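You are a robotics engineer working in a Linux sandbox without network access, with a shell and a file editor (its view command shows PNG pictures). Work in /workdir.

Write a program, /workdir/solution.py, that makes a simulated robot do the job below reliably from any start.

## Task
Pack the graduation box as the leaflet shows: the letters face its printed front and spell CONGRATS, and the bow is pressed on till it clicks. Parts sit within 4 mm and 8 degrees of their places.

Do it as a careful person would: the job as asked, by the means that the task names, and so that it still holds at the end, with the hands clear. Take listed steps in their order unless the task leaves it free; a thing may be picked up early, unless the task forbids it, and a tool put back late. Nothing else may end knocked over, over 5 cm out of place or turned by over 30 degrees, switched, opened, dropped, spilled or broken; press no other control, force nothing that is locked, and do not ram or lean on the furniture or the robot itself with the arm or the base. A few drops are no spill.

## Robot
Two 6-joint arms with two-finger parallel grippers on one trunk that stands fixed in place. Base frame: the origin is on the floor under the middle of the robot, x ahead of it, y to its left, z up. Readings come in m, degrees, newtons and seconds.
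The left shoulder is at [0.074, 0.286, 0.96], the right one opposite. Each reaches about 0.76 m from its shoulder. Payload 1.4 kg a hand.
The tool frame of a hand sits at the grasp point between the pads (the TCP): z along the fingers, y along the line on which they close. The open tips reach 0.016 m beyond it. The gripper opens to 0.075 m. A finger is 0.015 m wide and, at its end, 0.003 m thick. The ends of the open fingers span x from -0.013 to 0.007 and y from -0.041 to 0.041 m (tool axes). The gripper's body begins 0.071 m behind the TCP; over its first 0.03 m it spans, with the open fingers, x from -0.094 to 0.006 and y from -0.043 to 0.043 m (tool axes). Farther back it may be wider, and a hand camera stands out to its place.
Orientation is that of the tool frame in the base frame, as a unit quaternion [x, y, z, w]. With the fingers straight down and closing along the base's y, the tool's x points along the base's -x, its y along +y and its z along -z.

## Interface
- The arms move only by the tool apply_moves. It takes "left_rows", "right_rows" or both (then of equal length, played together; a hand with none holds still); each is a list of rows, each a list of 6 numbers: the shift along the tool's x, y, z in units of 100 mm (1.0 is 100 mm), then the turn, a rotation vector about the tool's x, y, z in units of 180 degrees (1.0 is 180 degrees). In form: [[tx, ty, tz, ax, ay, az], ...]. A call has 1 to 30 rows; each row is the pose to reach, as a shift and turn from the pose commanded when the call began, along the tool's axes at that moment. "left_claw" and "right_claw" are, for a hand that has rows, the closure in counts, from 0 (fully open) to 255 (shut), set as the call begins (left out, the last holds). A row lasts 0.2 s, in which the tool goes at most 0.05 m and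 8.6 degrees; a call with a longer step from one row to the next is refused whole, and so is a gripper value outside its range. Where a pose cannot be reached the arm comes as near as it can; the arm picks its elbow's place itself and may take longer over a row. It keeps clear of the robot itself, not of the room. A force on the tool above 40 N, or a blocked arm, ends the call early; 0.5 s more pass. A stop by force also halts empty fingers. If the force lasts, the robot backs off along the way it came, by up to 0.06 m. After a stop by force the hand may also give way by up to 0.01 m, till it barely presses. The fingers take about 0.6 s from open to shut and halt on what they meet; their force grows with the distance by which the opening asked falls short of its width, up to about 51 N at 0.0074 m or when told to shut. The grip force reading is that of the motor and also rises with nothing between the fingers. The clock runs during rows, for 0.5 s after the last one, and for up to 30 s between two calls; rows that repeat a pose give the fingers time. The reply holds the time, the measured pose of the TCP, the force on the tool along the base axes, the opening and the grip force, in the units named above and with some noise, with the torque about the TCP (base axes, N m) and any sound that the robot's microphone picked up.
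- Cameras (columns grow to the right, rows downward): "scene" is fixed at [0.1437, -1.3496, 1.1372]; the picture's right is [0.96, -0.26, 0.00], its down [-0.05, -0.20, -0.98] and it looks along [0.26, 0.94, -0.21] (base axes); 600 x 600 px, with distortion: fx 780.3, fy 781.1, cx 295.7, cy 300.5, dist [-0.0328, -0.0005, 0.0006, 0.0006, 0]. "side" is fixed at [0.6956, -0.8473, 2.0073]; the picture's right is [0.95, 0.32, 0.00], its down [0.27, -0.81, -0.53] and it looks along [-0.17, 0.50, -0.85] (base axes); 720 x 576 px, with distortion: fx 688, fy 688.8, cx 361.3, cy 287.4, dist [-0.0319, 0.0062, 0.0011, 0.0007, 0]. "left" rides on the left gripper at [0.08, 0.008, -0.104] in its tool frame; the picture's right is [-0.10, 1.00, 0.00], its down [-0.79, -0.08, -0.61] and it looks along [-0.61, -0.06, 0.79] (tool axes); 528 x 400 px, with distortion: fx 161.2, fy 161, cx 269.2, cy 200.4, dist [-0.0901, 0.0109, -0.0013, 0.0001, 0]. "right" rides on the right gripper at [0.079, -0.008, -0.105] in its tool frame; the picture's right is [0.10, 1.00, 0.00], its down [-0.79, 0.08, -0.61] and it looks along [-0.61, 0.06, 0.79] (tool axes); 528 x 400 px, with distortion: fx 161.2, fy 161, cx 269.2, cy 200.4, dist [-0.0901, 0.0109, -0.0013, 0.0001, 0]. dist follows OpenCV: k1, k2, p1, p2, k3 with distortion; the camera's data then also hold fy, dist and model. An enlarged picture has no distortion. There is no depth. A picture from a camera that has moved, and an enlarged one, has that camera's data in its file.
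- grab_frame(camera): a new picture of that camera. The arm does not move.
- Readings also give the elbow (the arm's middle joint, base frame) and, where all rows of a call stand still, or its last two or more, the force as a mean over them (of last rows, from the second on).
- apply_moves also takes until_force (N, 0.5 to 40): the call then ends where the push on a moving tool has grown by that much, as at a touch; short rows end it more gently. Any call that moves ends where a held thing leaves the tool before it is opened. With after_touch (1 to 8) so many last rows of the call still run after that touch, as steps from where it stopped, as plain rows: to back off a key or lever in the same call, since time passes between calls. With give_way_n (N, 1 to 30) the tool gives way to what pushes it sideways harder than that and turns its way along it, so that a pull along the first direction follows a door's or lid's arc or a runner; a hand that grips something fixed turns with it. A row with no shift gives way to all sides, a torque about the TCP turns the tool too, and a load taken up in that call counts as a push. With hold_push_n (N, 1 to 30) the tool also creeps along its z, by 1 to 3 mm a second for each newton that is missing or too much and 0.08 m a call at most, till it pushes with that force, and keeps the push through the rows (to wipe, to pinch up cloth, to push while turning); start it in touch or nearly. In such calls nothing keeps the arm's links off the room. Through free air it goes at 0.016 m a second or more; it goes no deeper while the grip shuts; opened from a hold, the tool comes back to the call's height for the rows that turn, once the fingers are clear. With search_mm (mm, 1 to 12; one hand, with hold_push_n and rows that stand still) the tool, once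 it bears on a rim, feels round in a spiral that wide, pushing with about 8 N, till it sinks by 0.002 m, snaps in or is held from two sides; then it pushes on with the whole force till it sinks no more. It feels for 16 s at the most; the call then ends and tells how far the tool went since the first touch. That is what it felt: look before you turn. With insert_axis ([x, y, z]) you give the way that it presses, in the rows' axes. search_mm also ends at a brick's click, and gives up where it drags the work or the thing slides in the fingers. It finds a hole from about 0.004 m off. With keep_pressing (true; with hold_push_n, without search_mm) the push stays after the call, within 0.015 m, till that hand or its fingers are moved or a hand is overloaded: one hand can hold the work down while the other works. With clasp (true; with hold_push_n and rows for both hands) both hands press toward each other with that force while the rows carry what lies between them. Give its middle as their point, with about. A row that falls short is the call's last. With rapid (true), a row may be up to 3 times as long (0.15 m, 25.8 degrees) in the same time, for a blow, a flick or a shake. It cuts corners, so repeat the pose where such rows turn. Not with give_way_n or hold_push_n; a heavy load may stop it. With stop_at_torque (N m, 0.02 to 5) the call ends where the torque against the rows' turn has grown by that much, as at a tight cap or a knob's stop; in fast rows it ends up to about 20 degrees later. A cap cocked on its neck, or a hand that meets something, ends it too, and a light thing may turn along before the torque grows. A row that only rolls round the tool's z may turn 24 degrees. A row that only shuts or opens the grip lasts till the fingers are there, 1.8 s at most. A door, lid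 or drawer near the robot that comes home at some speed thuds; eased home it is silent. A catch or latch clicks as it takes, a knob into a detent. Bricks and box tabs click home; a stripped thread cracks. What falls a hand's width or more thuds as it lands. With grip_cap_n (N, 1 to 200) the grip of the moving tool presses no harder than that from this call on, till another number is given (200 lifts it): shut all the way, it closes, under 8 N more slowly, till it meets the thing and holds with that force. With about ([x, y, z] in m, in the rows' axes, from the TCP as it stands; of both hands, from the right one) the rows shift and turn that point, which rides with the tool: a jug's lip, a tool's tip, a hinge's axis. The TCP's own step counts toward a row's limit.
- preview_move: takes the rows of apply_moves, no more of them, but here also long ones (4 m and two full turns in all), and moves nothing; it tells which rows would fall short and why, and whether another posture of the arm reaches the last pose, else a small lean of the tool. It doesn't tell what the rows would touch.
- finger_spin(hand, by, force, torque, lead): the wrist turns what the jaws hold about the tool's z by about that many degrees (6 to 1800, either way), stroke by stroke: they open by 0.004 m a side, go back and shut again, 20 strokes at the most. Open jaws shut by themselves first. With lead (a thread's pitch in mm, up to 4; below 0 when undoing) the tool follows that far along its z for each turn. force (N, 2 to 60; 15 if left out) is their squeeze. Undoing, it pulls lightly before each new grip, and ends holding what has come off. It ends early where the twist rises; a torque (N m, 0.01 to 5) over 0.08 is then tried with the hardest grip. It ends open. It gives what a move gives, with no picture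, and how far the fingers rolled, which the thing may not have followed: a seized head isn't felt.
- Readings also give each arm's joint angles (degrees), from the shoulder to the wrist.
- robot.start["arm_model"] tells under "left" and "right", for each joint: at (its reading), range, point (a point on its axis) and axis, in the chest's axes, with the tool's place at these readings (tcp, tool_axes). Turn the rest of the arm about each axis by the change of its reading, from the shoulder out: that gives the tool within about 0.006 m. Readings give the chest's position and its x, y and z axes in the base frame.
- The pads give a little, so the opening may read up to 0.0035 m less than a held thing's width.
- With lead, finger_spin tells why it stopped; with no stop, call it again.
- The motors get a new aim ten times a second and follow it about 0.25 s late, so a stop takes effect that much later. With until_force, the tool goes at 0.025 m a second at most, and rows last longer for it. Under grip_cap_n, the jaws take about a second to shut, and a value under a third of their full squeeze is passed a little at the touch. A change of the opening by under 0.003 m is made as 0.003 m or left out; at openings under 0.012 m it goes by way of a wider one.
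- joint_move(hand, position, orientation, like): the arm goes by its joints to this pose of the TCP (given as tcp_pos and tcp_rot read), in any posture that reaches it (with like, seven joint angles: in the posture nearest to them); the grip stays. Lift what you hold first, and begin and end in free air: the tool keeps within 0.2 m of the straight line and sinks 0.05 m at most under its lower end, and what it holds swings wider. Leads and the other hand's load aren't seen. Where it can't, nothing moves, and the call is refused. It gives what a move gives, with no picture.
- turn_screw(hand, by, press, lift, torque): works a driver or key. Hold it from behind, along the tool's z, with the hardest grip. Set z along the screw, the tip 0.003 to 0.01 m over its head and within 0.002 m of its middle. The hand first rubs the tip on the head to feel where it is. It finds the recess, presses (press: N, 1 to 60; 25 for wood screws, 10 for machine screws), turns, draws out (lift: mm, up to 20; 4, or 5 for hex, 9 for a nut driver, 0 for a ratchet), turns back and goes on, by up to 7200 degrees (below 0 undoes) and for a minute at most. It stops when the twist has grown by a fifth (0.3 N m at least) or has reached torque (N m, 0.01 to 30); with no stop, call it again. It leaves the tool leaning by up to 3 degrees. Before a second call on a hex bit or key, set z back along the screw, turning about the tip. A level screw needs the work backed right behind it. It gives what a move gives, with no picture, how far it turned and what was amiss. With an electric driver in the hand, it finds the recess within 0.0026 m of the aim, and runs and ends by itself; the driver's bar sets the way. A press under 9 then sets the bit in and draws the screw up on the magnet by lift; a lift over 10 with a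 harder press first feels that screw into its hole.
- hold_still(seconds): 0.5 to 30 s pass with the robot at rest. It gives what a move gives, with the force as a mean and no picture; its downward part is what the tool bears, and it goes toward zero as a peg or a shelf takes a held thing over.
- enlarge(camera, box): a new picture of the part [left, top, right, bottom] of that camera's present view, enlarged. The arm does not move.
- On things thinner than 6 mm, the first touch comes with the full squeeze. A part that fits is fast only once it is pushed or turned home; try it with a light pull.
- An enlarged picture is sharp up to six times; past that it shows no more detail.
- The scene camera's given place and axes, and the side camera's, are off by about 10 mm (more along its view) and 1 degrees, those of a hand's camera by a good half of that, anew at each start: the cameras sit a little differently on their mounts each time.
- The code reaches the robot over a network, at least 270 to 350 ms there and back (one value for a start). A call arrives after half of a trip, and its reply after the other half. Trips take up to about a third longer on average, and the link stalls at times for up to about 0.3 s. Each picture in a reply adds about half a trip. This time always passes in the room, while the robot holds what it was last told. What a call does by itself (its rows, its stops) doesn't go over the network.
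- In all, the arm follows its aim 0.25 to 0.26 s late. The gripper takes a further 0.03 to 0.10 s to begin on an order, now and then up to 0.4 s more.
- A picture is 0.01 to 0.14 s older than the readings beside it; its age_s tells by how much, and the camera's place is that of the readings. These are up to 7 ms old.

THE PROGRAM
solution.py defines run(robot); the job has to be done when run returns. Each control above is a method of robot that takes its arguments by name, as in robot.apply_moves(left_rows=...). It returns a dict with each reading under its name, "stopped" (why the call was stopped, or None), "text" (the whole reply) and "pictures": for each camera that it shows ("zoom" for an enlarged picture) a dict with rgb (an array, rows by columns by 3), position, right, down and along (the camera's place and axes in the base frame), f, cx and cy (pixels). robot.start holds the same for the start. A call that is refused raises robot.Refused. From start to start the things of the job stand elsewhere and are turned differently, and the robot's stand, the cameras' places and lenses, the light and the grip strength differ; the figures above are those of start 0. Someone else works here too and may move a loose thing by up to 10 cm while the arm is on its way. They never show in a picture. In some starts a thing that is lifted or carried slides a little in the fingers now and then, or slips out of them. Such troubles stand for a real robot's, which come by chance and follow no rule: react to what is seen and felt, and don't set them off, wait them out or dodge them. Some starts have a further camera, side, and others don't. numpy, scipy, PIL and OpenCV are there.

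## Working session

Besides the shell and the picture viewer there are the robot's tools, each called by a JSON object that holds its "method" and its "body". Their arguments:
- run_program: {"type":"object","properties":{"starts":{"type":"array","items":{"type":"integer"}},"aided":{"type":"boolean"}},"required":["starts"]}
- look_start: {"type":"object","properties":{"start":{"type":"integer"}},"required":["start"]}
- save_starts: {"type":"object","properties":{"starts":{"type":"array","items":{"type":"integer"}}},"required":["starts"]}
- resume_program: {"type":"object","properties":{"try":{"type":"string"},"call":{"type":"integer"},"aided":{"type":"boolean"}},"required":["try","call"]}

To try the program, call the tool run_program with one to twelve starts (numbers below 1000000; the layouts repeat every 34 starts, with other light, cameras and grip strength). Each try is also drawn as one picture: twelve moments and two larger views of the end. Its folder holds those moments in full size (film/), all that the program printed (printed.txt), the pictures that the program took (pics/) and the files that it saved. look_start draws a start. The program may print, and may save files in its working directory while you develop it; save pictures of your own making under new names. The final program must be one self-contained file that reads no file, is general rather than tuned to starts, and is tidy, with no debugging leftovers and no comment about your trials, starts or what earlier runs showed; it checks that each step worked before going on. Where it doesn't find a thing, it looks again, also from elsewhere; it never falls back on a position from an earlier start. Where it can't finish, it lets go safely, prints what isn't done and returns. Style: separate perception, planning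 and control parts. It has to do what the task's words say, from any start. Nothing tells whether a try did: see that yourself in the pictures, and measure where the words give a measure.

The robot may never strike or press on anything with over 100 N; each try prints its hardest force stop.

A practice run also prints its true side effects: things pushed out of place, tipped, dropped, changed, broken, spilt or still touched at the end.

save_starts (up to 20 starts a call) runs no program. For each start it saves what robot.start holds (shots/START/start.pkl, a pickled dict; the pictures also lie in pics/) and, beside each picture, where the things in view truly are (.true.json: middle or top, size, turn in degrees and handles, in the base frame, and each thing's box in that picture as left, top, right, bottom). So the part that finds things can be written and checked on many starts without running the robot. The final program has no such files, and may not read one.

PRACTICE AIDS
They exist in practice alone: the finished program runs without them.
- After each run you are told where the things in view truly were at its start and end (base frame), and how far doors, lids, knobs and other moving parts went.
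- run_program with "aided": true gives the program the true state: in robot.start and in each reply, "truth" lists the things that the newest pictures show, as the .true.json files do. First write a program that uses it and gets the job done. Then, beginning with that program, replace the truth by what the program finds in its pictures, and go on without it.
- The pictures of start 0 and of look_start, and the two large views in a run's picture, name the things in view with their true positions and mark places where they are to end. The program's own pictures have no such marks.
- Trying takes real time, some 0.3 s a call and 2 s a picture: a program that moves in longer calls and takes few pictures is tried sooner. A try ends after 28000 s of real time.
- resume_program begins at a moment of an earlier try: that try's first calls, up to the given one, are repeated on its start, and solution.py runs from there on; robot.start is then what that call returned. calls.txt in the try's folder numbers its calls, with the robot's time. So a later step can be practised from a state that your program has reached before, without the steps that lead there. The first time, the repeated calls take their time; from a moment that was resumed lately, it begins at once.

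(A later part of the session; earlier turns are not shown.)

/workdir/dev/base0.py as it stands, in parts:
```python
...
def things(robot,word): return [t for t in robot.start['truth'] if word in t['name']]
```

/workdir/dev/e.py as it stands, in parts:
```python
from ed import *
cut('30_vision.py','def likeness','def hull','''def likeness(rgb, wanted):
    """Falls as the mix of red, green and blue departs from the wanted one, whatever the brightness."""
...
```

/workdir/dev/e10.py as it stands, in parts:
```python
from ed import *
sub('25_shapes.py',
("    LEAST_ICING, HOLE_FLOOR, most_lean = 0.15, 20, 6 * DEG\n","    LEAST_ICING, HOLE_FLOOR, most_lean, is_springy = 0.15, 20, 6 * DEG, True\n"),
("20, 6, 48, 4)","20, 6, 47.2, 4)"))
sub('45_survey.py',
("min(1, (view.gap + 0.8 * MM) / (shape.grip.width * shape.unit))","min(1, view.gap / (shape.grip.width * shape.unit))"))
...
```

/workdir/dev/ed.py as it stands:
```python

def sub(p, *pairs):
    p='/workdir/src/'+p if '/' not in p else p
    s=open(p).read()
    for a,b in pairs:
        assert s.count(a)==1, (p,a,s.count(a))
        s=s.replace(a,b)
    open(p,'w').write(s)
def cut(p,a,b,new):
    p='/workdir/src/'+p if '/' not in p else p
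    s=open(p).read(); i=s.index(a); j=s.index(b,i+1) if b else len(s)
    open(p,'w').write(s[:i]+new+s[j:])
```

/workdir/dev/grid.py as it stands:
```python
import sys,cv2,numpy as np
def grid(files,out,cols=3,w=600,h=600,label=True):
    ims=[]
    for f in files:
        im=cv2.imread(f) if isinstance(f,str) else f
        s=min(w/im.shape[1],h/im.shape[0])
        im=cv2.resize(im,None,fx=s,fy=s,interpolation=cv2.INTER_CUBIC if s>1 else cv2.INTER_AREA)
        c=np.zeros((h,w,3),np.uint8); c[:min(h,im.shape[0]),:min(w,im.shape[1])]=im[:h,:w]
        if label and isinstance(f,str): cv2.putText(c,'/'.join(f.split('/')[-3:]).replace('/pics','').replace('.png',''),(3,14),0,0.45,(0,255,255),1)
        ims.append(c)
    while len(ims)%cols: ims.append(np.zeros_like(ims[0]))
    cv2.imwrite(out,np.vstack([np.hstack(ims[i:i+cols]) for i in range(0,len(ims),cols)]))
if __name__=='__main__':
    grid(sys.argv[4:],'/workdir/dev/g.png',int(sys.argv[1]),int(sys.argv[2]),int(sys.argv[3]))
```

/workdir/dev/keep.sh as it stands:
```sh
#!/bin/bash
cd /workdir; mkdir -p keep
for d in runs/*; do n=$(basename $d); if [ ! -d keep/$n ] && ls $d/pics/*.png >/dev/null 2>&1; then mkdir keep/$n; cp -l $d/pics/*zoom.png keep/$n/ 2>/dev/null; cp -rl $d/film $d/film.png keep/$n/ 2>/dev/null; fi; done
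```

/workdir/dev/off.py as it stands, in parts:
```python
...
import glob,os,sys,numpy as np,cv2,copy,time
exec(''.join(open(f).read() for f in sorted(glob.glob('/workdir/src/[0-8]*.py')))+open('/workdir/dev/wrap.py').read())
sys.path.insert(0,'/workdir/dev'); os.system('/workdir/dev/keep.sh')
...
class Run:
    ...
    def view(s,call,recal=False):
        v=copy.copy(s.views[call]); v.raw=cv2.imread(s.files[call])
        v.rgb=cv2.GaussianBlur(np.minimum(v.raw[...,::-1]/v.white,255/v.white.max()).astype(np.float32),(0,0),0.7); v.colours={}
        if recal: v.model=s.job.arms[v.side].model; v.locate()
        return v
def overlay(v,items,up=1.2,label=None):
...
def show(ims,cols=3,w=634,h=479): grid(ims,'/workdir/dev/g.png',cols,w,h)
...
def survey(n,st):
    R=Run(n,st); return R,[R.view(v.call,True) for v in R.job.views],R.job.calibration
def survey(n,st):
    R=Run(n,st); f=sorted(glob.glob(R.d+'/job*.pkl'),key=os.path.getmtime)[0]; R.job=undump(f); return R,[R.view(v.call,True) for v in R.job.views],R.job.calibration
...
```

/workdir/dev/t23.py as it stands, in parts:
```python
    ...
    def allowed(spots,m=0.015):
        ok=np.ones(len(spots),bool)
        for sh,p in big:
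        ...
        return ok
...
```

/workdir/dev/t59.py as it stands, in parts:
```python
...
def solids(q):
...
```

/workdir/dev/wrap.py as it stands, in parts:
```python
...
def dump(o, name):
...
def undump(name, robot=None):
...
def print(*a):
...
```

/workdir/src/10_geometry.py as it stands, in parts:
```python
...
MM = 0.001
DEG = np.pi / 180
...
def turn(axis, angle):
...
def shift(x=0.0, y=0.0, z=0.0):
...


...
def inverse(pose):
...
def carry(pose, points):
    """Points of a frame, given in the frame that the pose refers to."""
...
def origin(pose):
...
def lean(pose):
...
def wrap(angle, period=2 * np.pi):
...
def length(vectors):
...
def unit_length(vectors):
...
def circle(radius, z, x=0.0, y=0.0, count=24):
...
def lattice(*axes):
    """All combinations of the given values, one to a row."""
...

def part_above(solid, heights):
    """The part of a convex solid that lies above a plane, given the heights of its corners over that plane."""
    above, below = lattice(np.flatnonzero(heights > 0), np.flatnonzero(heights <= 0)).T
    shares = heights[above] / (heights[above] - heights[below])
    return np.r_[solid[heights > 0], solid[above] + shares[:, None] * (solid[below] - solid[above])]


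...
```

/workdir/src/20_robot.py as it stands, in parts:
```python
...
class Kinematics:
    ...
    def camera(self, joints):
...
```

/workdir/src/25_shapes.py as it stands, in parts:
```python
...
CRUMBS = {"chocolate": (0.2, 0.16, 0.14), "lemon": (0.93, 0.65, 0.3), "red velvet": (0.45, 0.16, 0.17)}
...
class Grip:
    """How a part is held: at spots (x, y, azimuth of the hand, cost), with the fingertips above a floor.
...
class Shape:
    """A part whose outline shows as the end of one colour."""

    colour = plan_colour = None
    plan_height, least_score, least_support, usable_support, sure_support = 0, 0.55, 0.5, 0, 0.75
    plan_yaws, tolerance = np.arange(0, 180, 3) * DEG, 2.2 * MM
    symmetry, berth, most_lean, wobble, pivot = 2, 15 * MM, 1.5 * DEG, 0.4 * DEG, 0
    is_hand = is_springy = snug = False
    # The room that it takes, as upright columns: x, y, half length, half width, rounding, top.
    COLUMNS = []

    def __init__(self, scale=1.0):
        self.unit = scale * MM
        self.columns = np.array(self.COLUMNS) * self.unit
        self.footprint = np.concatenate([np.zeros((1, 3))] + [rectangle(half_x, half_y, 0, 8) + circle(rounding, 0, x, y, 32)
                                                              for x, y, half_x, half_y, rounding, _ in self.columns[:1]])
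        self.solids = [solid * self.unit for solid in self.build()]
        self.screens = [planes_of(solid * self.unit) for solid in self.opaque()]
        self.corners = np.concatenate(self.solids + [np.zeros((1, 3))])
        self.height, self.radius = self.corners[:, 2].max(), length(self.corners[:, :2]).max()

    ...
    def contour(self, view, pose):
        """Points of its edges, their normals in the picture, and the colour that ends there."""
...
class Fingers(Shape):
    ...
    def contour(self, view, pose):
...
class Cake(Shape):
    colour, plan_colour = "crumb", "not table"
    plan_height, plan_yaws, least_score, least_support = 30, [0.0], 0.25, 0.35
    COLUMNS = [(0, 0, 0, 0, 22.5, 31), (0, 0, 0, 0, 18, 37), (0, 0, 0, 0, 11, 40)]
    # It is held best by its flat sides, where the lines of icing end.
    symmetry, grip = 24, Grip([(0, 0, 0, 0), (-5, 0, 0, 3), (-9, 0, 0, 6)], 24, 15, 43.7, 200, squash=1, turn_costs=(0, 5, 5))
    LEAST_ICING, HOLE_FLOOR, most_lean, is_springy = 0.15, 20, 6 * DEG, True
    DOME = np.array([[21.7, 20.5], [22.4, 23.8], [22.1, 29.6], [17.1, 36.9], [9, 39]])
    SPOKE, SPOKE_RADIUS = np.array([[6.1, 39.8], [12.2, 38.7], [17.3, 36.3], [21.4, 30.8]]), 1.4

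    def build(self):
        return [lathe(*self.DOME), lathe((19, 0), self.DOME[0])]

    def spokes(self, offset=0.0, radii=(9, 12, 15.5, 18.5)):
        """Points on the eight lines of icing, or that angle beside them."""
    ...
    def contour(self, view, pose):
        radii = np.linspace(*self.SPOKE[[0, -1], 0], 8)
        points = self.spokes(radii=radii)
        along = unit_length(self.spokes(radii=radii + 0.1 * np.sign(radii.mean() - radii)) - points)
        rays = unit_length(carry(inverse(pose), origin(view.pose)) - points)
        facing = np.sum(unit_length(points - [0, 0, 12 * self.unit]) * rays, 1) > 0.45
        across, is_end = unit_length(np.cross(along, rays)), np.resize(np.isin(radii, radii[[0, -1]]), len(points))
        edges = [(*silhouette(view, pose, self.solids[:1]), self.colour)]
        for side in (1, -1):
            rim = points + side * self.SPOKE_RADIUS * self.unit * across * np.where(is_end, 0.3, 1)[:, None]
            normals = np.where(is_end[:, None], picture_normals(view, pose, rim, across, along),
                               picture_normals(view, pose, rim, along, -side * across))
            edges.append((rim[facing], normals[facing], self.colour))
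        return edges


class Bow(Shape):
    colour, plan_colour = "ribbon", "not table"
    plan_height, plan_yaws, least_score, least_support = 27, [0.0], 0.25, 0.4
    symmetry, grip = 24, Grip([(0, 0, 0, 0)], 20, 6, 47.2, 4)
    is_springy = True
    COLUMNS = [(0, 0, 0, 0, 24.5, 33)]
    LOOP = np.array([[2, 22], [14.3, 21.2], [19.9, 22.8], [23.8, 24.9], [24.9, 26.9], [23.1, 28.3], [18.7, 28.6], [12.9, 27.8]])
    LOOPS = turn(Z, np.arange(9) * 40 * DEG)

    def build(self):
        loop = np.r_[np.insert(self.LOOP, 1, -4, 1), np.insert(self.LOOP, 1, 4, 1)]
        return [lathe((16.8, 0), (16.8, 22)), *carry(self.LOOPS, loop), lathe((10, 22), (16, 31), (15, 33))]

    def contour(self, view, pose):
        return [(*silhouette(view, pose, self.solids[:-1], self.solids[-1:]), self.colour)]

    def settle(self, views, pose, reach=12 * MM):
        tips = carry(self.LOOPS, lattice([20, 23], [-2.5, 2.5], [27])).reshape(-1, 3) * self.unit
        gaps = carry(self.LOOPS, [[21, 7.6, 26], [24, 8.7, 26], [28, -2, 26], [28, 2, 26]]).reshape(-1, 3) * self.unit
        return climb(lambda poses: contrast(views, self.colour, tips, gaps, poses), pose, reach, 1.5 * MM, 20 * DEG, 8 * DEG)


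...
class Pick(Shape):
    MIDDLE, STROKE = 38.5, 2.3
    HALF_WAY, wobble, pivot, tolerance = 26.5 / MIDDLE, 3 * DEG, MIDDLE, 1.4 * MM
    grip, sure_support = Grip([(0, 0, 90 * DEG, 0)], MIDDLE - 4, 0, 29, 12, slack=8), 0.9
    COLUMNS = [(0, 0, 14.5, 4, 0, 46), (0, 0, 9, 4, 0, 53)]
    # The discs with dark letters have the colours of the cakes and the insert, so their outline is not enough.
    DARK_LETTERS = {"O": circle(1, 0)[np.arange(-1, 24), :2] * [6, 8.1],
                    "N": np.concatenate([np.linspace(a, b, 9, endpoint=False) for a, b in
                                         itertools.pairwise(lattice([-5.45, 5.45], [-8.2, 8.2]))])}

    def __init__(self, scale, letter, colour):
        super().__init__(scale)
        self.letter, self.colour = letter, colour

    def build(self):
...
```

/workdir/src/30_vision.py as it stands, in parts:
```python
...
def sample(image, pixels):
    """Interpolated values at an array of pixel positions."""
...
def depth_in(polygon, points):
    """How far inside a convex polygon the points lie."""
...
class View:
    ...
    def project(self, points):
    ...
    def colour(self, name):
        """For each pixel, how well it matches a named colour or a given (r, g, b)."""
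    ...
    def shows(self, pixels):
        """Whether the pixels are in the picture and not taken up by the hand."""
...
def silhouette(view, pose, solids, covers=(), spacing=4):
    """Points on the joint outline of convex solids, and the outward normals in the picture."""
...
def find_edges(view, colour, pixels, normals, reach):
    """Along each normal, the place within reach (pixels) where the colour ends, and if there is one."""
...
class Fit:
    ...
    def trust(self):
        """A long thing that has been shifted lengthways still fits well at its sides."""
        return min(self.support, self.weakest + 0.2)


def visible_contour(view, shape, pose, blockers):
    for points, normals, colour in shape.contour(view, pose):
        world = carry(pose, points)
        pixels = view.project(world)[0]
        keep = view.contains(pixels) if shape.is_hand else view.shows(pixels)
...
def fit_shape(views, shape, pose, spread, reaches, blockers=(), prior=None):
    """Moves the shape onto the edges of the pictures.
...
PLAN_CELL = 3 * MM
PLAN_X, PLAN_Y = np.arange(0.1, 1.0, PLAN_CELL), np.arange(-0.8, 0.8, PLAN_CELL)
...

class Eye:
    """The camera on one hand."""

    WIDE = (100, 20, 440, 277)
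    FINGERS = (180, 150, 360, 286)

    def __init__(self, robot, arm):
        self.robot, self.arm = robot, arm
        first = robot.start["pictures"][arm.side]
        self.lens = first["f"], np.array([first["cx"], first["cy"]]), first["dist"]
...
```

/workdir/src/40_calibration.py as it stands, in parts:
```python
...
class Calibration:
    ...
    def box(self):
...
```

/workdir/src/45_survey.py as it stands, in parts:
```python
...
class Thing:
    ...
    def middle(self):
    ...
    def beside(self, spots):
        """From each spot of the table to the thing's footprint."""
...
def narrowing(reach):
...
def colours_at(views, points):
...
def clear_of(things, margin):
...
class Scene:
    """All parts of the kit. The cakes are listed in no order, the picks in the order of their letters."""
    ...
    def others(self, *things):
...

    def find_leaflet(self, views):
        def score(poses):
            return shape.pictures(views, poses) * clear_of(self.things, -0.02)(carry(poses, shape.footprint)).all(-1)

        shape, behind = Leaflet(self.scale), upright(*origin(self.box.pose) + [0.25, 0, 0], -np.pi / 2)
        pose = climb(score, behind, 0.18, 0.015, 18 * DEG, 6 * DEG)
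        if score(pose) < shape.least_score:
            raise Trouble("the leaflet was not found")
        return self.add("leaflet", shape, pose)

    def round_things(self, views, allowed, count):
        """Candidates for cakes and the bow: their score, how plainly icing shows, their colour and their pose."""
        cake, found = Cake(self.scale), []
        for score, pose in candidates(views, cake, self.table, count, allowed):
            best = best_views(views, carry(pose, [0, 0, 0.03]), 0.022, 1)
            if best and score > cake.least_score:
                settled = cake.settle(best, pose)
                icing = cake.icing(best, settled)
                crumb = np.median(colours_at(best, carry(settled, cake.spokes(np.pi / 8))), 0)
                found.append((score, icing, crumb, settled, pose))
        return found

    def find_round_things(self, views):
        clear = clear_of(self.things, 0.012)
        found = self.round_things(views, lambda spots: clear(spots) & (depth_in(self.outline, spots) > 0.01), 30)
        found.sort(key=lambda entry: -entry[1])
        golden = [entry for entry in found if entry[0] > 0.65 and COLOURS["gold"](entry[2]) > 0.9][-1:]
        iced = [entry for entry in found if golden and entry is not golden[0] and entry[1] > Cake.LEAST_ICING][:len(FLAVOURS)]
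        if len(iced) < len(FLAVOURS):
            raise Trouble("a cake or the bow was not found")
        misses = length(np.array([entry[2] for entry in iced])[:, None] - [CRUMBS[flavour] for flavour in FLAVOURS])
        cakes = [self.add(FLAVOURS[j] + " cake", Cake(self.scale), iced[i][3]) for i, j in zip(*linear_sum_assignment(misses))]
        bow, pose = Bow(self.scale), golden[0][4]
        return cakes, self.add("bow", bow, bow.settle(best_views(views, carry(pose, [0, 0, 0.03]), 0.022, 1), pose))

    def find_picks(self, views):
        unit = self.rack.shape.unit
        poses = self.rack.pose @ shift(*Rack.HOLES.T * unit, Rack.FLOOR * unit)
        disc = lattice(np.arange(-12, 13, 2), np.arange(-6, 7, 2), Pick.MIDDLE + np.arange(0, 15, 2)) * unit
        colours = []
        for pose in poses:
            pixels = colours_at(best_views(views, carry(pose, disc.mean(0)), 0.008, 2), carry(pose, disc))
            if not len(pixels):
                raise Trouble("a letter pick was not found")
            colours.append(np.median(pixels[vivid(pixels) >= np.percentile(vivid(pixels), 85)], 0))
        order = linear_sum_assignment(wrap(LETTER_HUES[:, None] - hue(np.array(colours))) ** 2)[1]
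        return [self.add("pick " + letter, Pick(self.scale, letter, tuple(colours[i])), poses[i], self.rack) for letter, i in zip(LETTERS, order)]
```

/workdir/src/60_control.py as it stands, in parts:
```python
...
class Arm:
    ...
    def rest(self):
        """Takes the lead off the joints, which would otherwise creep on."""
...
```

View /workdir/dev/g.png

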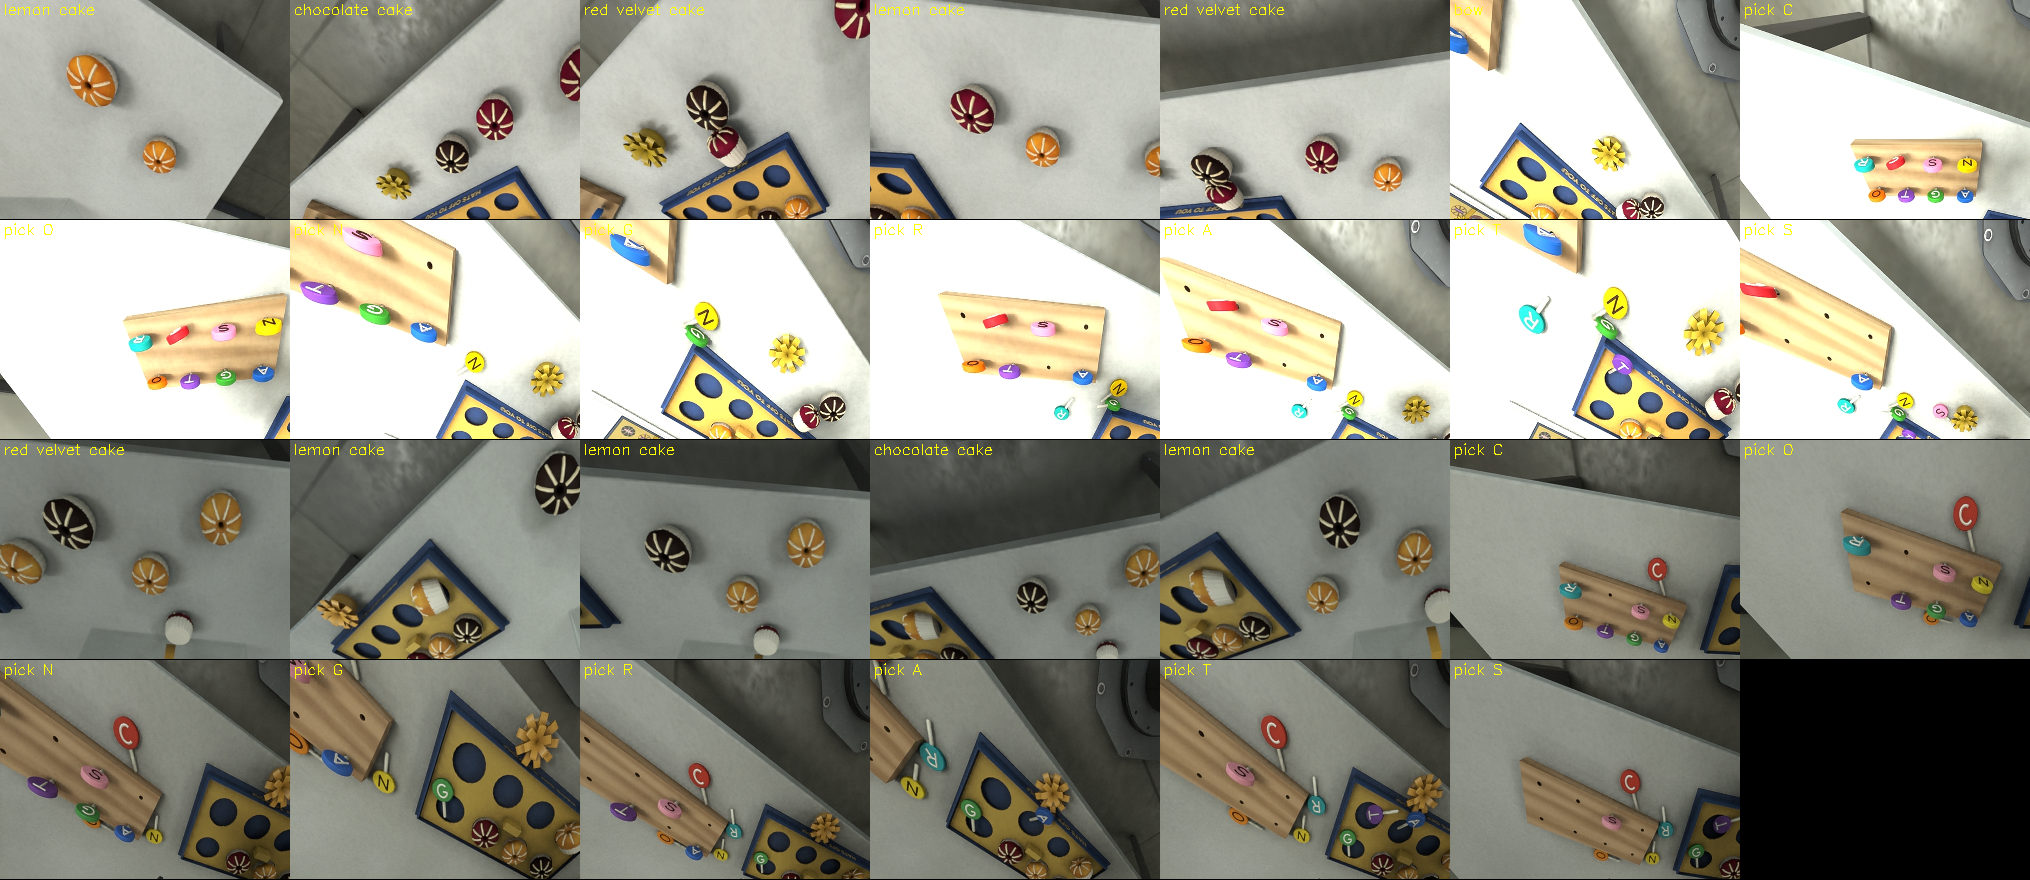

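```bash
cd /workdir && cp -r src src_bak_063 && cat > dev/e11.py <<'E'
from ed import *
sub('25_shapes.py',
("""        edges = [(*silhouette(view, pose, self.solids[:1]), self.colour)]
""","""        (dome, cup), from_above = self.solids, camera[2] > self.DOME[0, 1] * self.unit
        edges = [(*silhouette(view, pose, [dome], [] if from_above else [cup]), self.colour)]
        if unit_length(camera)[2] < 0.75:
            edges.append((*silhouette(view, pose, [cup], [dome] if from_above else []), "any"))
"""),
("""        rays = unit_length(carry(inverse(pose), origin(view.pose)) - points)
        facing =""","""        camera = carry(inverse(pose), origin(view.pose))
        rays = unit_length(camera - points)
        facing ="""))
sub('30_vision.py',
("""class Eye:
""","""def patches(views, tint, radius, table, allowed, count=3):
    \"\"\"The points at which all views show a patch of that colour and radius best.\"\"\"
    heights, scores = table + np.arange(4, 70, 8) * MM, []
    distance = np.hypot(*np.mgrid[-15:16, -15:16]) * PLAN_CELL / radius
    inside, ring = distance < 0.9, (distance > 1.2) & (distance < 1.7)
    kernel = (inside / inside.sum() - 0.7 * ring / ring.sum()).astype(np.float32)
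    for height in heights:
        pixels = [view.project(lattice(PLAN_X, PLAN_Y, [height]))[0].reshape(len(PLAN_X), -1, 2) for view in views]
        plans = [view.shows(spots) * np.exp(sample(view.colour(tint), spots)) for view, spots in zip(views, pixels)]
        scores.append(np.min([cv2.filter2D(plan, -1, kernel) for plan in plans], 0))
    score, points, found = np.stack(scores, -1).ravel(), lattice(PLAN_X, PLAN_Y, heights), []
    points = points[np.argsort(-score)[:20000]]
    points = points[allowed(points)]
    while len(points) and len(found) < count:
        found.append(points[0])
        points = points[length((points - points[0]) * [1, 1, 0.3]) > 1.5 * radius]
    return found


class Eye:
"""))
E
cd dev && python3 e11.py; cat > drops.py <<'E'
from off import *
def samples(sts=(0,12,14,42),n=63):
    for st in sts:
        R=Run(n,st); f=max(glob.glob(R.d+'/job*.pkl'),key=lambda f:int(f.split('job')[-1][:-4])); job=undump(f); sc=job.scene
        for t in sc.things: t.shape.__init__(t.shape.unit / MM, *([t.name[-1], t.shape.colour] if isinstance(t.shape, Pick) else []))
        for k,d in enumerate(undump(R.d+'/drops.pkl')):
            for t,p in zip(sc.things,d['poses']): t.pose=p
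            yield '%d.%d'%(st,k),job,sc.things[d['index']],[R.view(c) for c in d['calls']],d
E
cat > t93.py <<'E'
from drops import *
for name,job,t,views,d in samples():
    sc=job.scene; pk=isinstance(t.shape,Pick)
    tint=t.shape.colour if pk else CRUMBS[t.name[:-5]] if 'cake' in t.name else (0.85,0.68,0.3)
    t0=time.time()
    P=patches(views,tint,(14.5 if pk else 21)*MM,sc.table,lambda p:(np.min([o.distance(p) for o in sc.others(t)],0)>2*MM)&(depth_in(sc.outline,p[:,:2])>0))
    ref=np.array(d['truth']['centre']) if d['truth'] else d['spot']
    print(name,t.name[:6],[int(length((p-ref)[:2])/MM) for p in P],int((P[0][2]-ref[2])/MM),end=' | ')
print(time.time()-t0)
E
python3 t93.py
```

```text
0.0 red ve [4, 146, 30] 2 | 0.1 red ve [110, 21, 102] 18 | 0.2 chocol [6, 126, 89] -5 | 0.3 lemon  [11, 19, 41] 18 | 0.4 chocol [11, 84, 25] 26 | 0.5 bow [3, 190, 165] 28 | 0.6 pick C [10, 19, 39] -3 | 0.7 pick O [2, 22, 46] -3 | 0.8 pick N [9, 12, 147] 0 | 0.9 pick G [3, 23, 22] 15 | 0.10 pick R [11, 32, 171] 2 | 0.11 pick A [2, 209, 150] 15 | 0.12 pick T [3, 24, 17] 36 | 0.13 pick S [25, 47, 14] 12 | 12.0 lemon  [111, 79, 3] 0 | 12.1 chocol [2, 31, 31] 16 | 12.2 lemon  [201, 241, 174] 16 | 12.3 red ve [2, 69, 161] 0 | 12.4 lemon  [94, 192, 62] 0 | 12.5 bow [147, 138, 85] 20 | 12.6 pick C [5, 71, 92] 12 | 12.7 pick O [9, 27, 48] 0 | 12.8 pick N [8, 23, 211] -10 | 12.9 pick G [10, 26, 168] 12 | 12.10 pick R [0, 178, 113] 12 | 12.11 pick A [6, 27, 15] 4 | 12.12 pick T [126, 105, 85] 4 | 12.13 pick S [40, 56, 43] 36 | 14.0 lemon  [6, 100, 24] 15 | 14.1 chocol [13, 18, 225] -8 | 14.2 red ve [12, 22, 98] -18 | 14.3 lemon  [4, 32, 221] 7 | 14.4 red ve [5, 25, 37] 7 | 14.5 bow [1, 28, 166] 20 | 14.6 pick C [12, 10, 71] -4 | 14.7 pick O [10, 11, 32] -4 | 14.8 pick N [11, 29, 105]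 -1 | 14.9 pick G [10, 20, 92] -10 | 14.10 pick R [13, 13, 33] -1 | 14.11 pick A [8, 120, 13] -4 | 14.12 pick T [29, 45, 174] 20 | 14.13 pick S [90, 73, 58] 4 | 42.0 red ve [185, 161, 207] 25 | 42.1 lemon  [130, 106, 74] -5 | 42.2 lemon  [14, 105, 19] -14 | 42.3 chocol [7, 22, 154] 1 | 42.4 lemon  [3, 129, 145] 1 | 42.5 pick C [8, 27, 144] 0 | 42.6 pick O [11, 18, 40] 0 | 42.7 pick N [15, 6, 149] 0 | 42.8 pick G [8, 26, 160] 1 | 42.9 pick R [7, 13, 193] 8 | 42.10 pick A [7, 21, 52] 1 | 42.11 pick T [80, 76, 176] 20 | 42.12 pick S [6, 16, 247] 28 | 0.44162774085998535
```

```bash
cd /workdir/dev && cat > e12.py <<'E'
from ed import *
sub('25_shapes.py',
("""    def __init__(self, scale=1.0):
        self.unit = scale * MM
""","""    def __init__(self, scale=1.0, tint=None):
        self.unit, self.tint = scale * MM, tint
"""),
("""    def __init__(self, scale, letter, colour):
        super().__init__(scale)
        self.letter, self.colour = letter, colour
""","""    def __init__(self, scale, tint, letter):
        super().__init__(scale, tint)
        self.letter, self.colour = letter, tint
"""))
sub('45_survey.py',
("crumb = np.median(colours_at(best, carry(settled, cake.spokes(np.pi / 8))), 0)","crumb = tuple(np.median(colours_at(best, carry(settled, cake.spokes(np.pi / 8))), 0))"),
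('COLOURS["gold"](entry[2])','COLOURS["gold"](np.array(entry[2]))'),
("Cake(self.scale), iced[i][3])","Cake(self.scale, iced[i][2]), iced[i][3])"),
("Bow(self.scale), golden","Bow(self.scale, golden[0][2]), golden"),
("Pick(self.scale, letter, tuple(colours[i]))","Pick(self.scale, tuple(colours[i]), letter)"))
sub('/workdir/dev/wrap.py',
("t.shape.__init__(t.shape.unit / MM, *([t.name[-1], t.shape.colour] if isinstance(t.shape, Pick) else []))","t.shape.__init__(t.shape.unit / MM, *([t.shape.colour, t.name[-1]] if isinstance(t.shape, Pick) else [getattr(t.shape, 'tint', None)]))"))
E
python3 e12.py; cat > drops.py <<'E'
from off import *
def samples(sts=(0,12,14,42),n=63):
    for st in sts:
        R=Run(n,st); f=max(glob.glob(R.d+'/job*.pkl'),key=lambda f:int(f.split('job')[-1][:-4])); job=undump(f); sc=job.scene
        if not os.path.exists(R.d+'/tints.pkl'):
            R0,V,cal=survey(n,st); s0=Scene(V,R0.job.scene.box.pose,cal.scale,[0,0,.96]); dump([t.shape.tint for t in s0.things],R.d+'/tints.pkl')
        for t,tint in zip(sc.things,undump(R.d+'/tints.pkl')): t.shape.__init__(t.shape.unit / MM, tint, *([t.name[-1]] if isinstance(t.shape, Pick) else []))
        for k,d in enumerate(undump(R.d+'/drops.pkl')):
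            for t,p in zip(sc.things,d['poses']): t.pose=p
            yield '%d.%d'%(st,k),job,sc.things[d['index']],[R.view(c) for c in d['calls']],d
E
cat > t93.py <<'E'
from drops import *
ims=[]
for name,job,t,views,d in samples():
    sc=job.scene; pk=isinstance(t.shape,Pick)
    if pk: continue
    P=patches(views,t.shape.tint,(14.5 if pk else 21)*MM,sc.table,lambda p:(np.min([o.distance(p) for o in sc.others(t)],0)>2*MM)&(depth_in(sc.outline,p[:,:2])>0))
    ref=np.array(d['truth']['centre']) if d['truth'] else d['spot']; e=[int(length((p-ref)[:2])/MM) for p in P]
    if e[0]>15:
        print(name,t.name[:6],e,np.round(t.shape.tint,2)); v=views[0]
        im=overlay(v,[],0.6,name)
        for p in P: cv2.circle(im,tuple((v.project(p)[0]*0.6).astype(int)),4,(0,0,255),2)
        ims+=[im,cv2.resize(cv2.cvtColor((np.exp(v.colour(t.shape.tint))*255).astype(np.uint8),cv2.COLOR_GRAY2BGR),im.shape[1::-1])]
show(ims,6,317,240)
E
python3 t93.py
```

```text
0.1 red ve [110, 18, 15] [0.45 0.13 0.19]
12.4 lemon  [67, 11, 83] [0.92 0.52 0.17]
12.5 bow [32, 147, 138] [0.73 0.51 0.23]
14.2 red ve [119, 9, 84] [0.55 0.22 0.25]
42.0 red ve [185, 207, 161] [0.5  0.22 0.22]
42.1 lemon  [137, 111, 17] [1.09 0.78 0.4 ]
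```

View /workdir/dev/g.png

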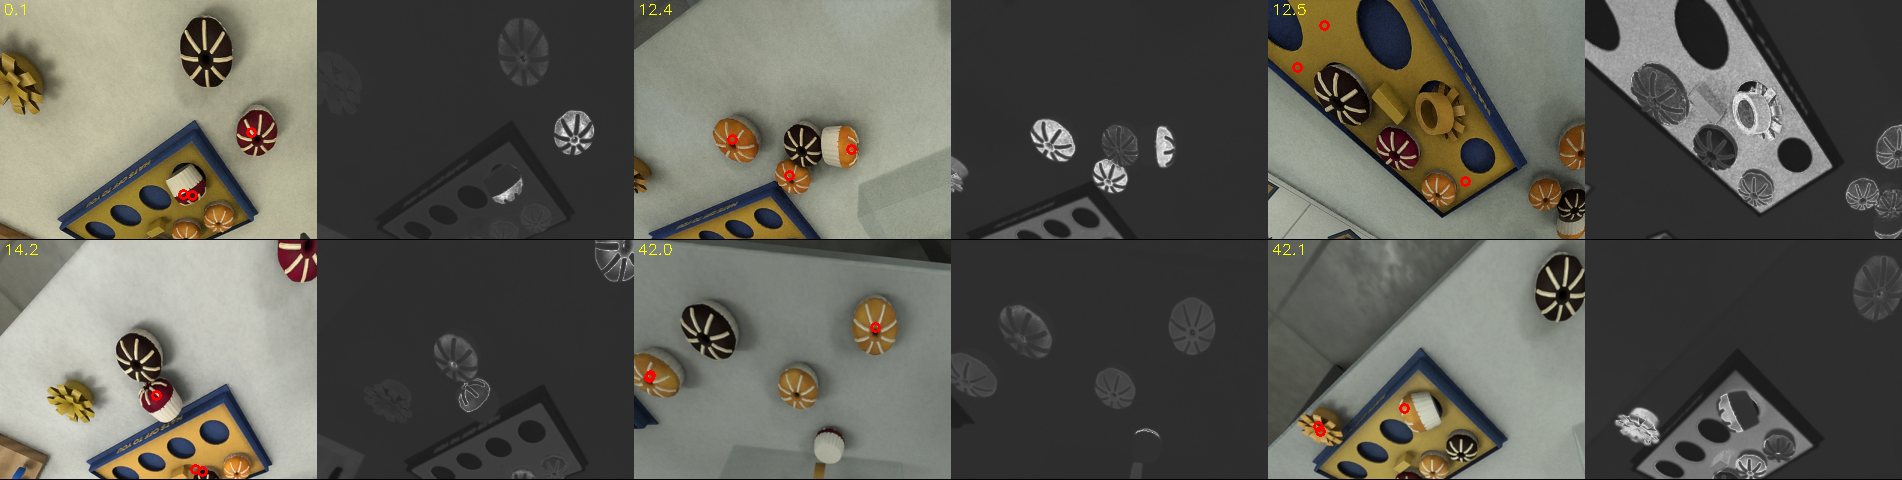

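```bash
cd /workdir/dev && cat > e13.py <<'E'
from ed import *
sub('10_geometry.py',
("""def part_above(""","""def attitudes(spins):
    \"\"\"Turns that point the z axis all round the sphere, each with these spins about it.\"\"\"
    return np.array([turn(Z, yaw) @ turn(X, tilt) @ turn(Z, spin) for tilt in np.arange(0, 181, 30) * DEG for spin in spins
                     for yaw in np.linspace(0, 2 * np.pi, 1 + int(13.5 * np.sin(tilt)), endpoint=False)])


def part_above("""))
sub('25_shapes.py',
("""    symmetry, berth,""","""    # A small part may fall over. It is then found by a patch of its tint: its radius and the height of its middle.
    patch, spins = None, np.array([0, 22]) * DEG
    symmetry, berth,"""),
("""    LEAST_ICING,""","""    patch = 21, 29
    LEAST_ICING,"""),
("""    is_springy = True
""","""    is_springy, patch = True, (21, 22)
"""),
("""    grip, sure_support = Grip([(0, 0, 90""","""    patch, spins = (14.5, MIDDLE), np.arange(0, 180, 45) * DEG
    grip, sure_support = Grip([(0, 0, 90"""))
sub('30_vision.py',("np.arange(4, 70, 8) * MM","np.arange(4, 115, 10) * MM"))
sub('45_survey.py',
("""                crumb = tuple(np.median(colours_at(best, carry(settled, cake.spokes(np.pi / 8))), 0))
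""","""                pixels = colours_at(best, carry(settled, cake.spokes(np.pi / 8)))
                crumb = tuple(np.median(pixels[pixels[:, 2] <= np.median(pixels[:, 2])], 0))
"""),
("""    def find_leaflet(""","""    def sightings(self, thing, views):
        \"\"\"Where a small thing may have come to rest.\"\"\"
        def allowed(points):
            nearest = np.min([other.distance(points) for other in self.others(thing, self.leaflet)], 0)
            rests = (nearest > 2 * MM) & (np.minimum(nearest, points[:, 2] - self.table) < shape.height)
            return rests & (depth_in(self.outline, points[:, :2]) > 0) & clear_of(lookalikes, 0.012)(points)

        shape = thing.shape
        lookalikes = [other for other in self.others(thing) if other.shape.symmetry == shape.symmetry > 2] + [self.leaflet]
        return patches(views, shape.tint, shape.patch[0] * shape.unit, self.table, allowed)

    def recognise(self, thing, views, point):
        \"\"\"The best fit of a small thing that is at about that point, whichever way up.\"\"\"
        def fit(pose, reaches):
            return fit_shape(views, shape, pose, [0.015] * 3 + [30 * DEG] * 3, reaches, blockers)

        shape = thing.shape
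        blockers = [other for other in self.others(thing) if other.beside(point) < 0.04]
        poses = shift(*point) @ attitudes(shape.spins) @ shift(z=-shape.patch[1] * shape.unit)
        rough = sorted((fit(pose, [8 * MM, 5 * MM, 2.5 * MM]) for pose in poses), key=lambda found: -found.evidence)
        return max((fit(found.pose, narrowing(5 * MM)) for found in rough[:12]), key=lambda found: found.evidence)

    def find_leaflet("""))
sub('30_vision.py',
("""        return min(self.support, self.weakest + 0.2)
""","""        return min(self.support, self.weakest + 0.2)

    @property
    def evidence(self):
        \"\"\"For comparing attitudes, which show more or less of the contour.\"\"\"
        return (self.support - 0.35) * self.points
"""))
E
python3 e13.py; rm ../runs/063*/tints.pkl; cat > t94.py <<'E'
from drops import *
from multiprocessing import Pool
os.environ['OMP_NUM_THREADS']='1'
def go(st):
  ims=[]; out=[]; res={}
  for name,job,t,views,d in samples([st]):
    if len(sys.argv)>1 and not any(a==name or a in t.name for a in sys.argv[1:]): continue
    sc=job.scene; t0=time.time(); F=[sc.recognise(t,views,p) for p in sc.sightings(t,views)[:2]]; f=max(F,key=lambda f:f.evidence); T=d['truth']; res[name]=f.pose
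    e=(carry(f.pose,[0,0,t.shape.height/2])-T['centre'])/MM if T else np.zeros(3)
    out.append('%s %s %s tilt %d/%s e %d,%d'%(name,t.name[:6],'/'.join('%.2f'%x.support for x in F),lean(f.pose)/DEG,T and T['tilt'],length(e[:2]),e[2]))
    for v in views:
        im=overlay(v,[(t.shape,f.pose)],1,' '); c,z=v.project(carry(f.pose,[0,0,t.shape.height/2])); k=1.0*150/(0.08*v.focal/z)
        im=cv2.warpAffine(v.raw,np.array([[k,0,75-k*c[0]],[0,k,75-k*c[1]]]),(150,150),flags=cv2.INTER_CUBIC)
        for p,_,_ in visible_contour(v,t.shape,f.pose,()):
            for q in v.project(carry(f.pose,p))[0]: cv2.circle(im,tuple(np.round((q-c)*k+75).astype(int)),0,(255,0,255),-1)
        cv2.putText(im,'%s %.2f'%(name,f.support),(2,12),0,0.4,(0,0,255),1); ims.append(im)
  print(' | '.join(out),'%.0fs'%(time.time()-t0 if out else 0)); return ims,res
r=Pool(2).map(go,(0,12,14,42)); show(sum([x[0] for x in r],[]),14,150,150)
if len(sys.argv)<2: dump({k:v for x in r for k,v in x[1].items()},'/workdir/dev/fallen.pkl')
E
time python3 t94.py
```

```text
real	3m38.295s
user	6m45.467s
sys	0m3.200s
```

View /workdir/dev/g.png

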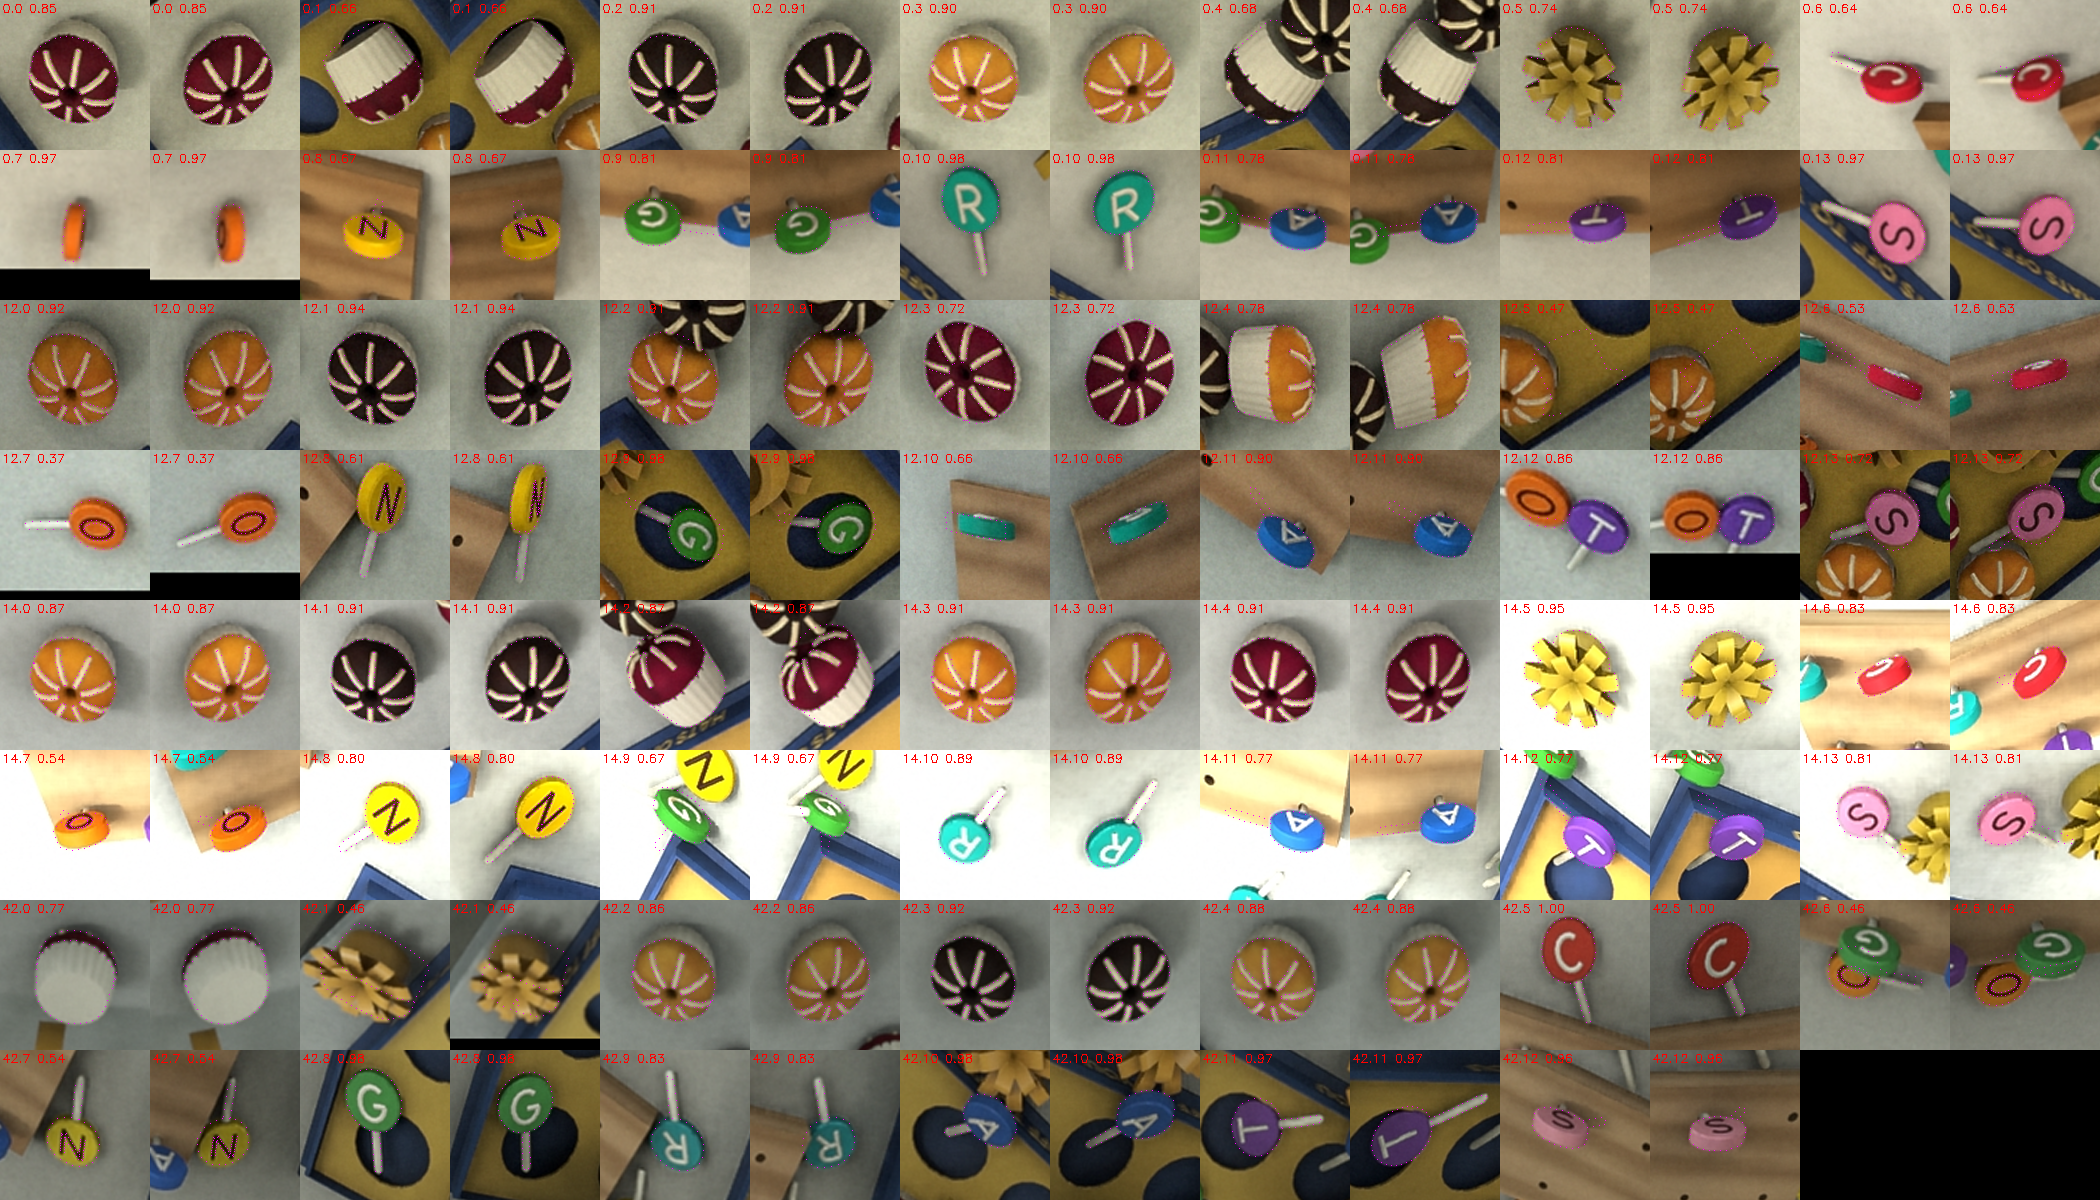

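```bash
cd /workdir/dev && cat > t95.py <<'E'
from drops import *
F=undump('fallen.pkl'); ims=[]
for name,job,t,views,d in samples():
    if name not in sys.argv[1:]: continue
    pose=F[name]; print(name,np.round(t.shape.tint,2),int(lean(pose)/DEG))
    for v in views:
        c,z=v.project(carry(pose,[0,0,t.shape.height/2])); k=300/(0.08*v.focal/z); A=np.array([[k,0,150-k*c[0]],[0,k,150-k*c[1]]])
        im=cv2.warpAffine(v.raw,A,(300,300),flags=cv2.INTER_CUBIC)
        for p,nn,col in visible_contour(v,t.shape,pose,()):
            px,dd=v.project(carry(pose,p)); e,f=find_edges(v,col,px,nn,max(2.5,MM*v.focal/dd.mean())); g=length(e-px)<2*(0.35+v.focal/dd*MM/6)
            for q,a,b in zip(px,f,g): cv2.circle(im,tuple(np.round((q-c)*k+150).astype(int)),1,(0,255,0) if a and b else (255,0,0) if a else (0,0,255),-1)
        ims.append(im)
    ims.append(cv2.warpAffine(cv2.cvtColor((np.exp(v.colour(t.shape.tint))*255).astype(np.uint8),cv2.COLOR_GRAY2BGR),A,(300,300)))
show(ims,6,300,300)
E
python3 t95.py 12.7 42.7 12.8 0.6
```

```text
0.6 [0.88 0.18 0.24] 130
12.7 [1.05 0.48 0.16] 93
12.8 [1.11 0.86 0.09] 95
42.7 [1.2  1.08 0.28] 96
```

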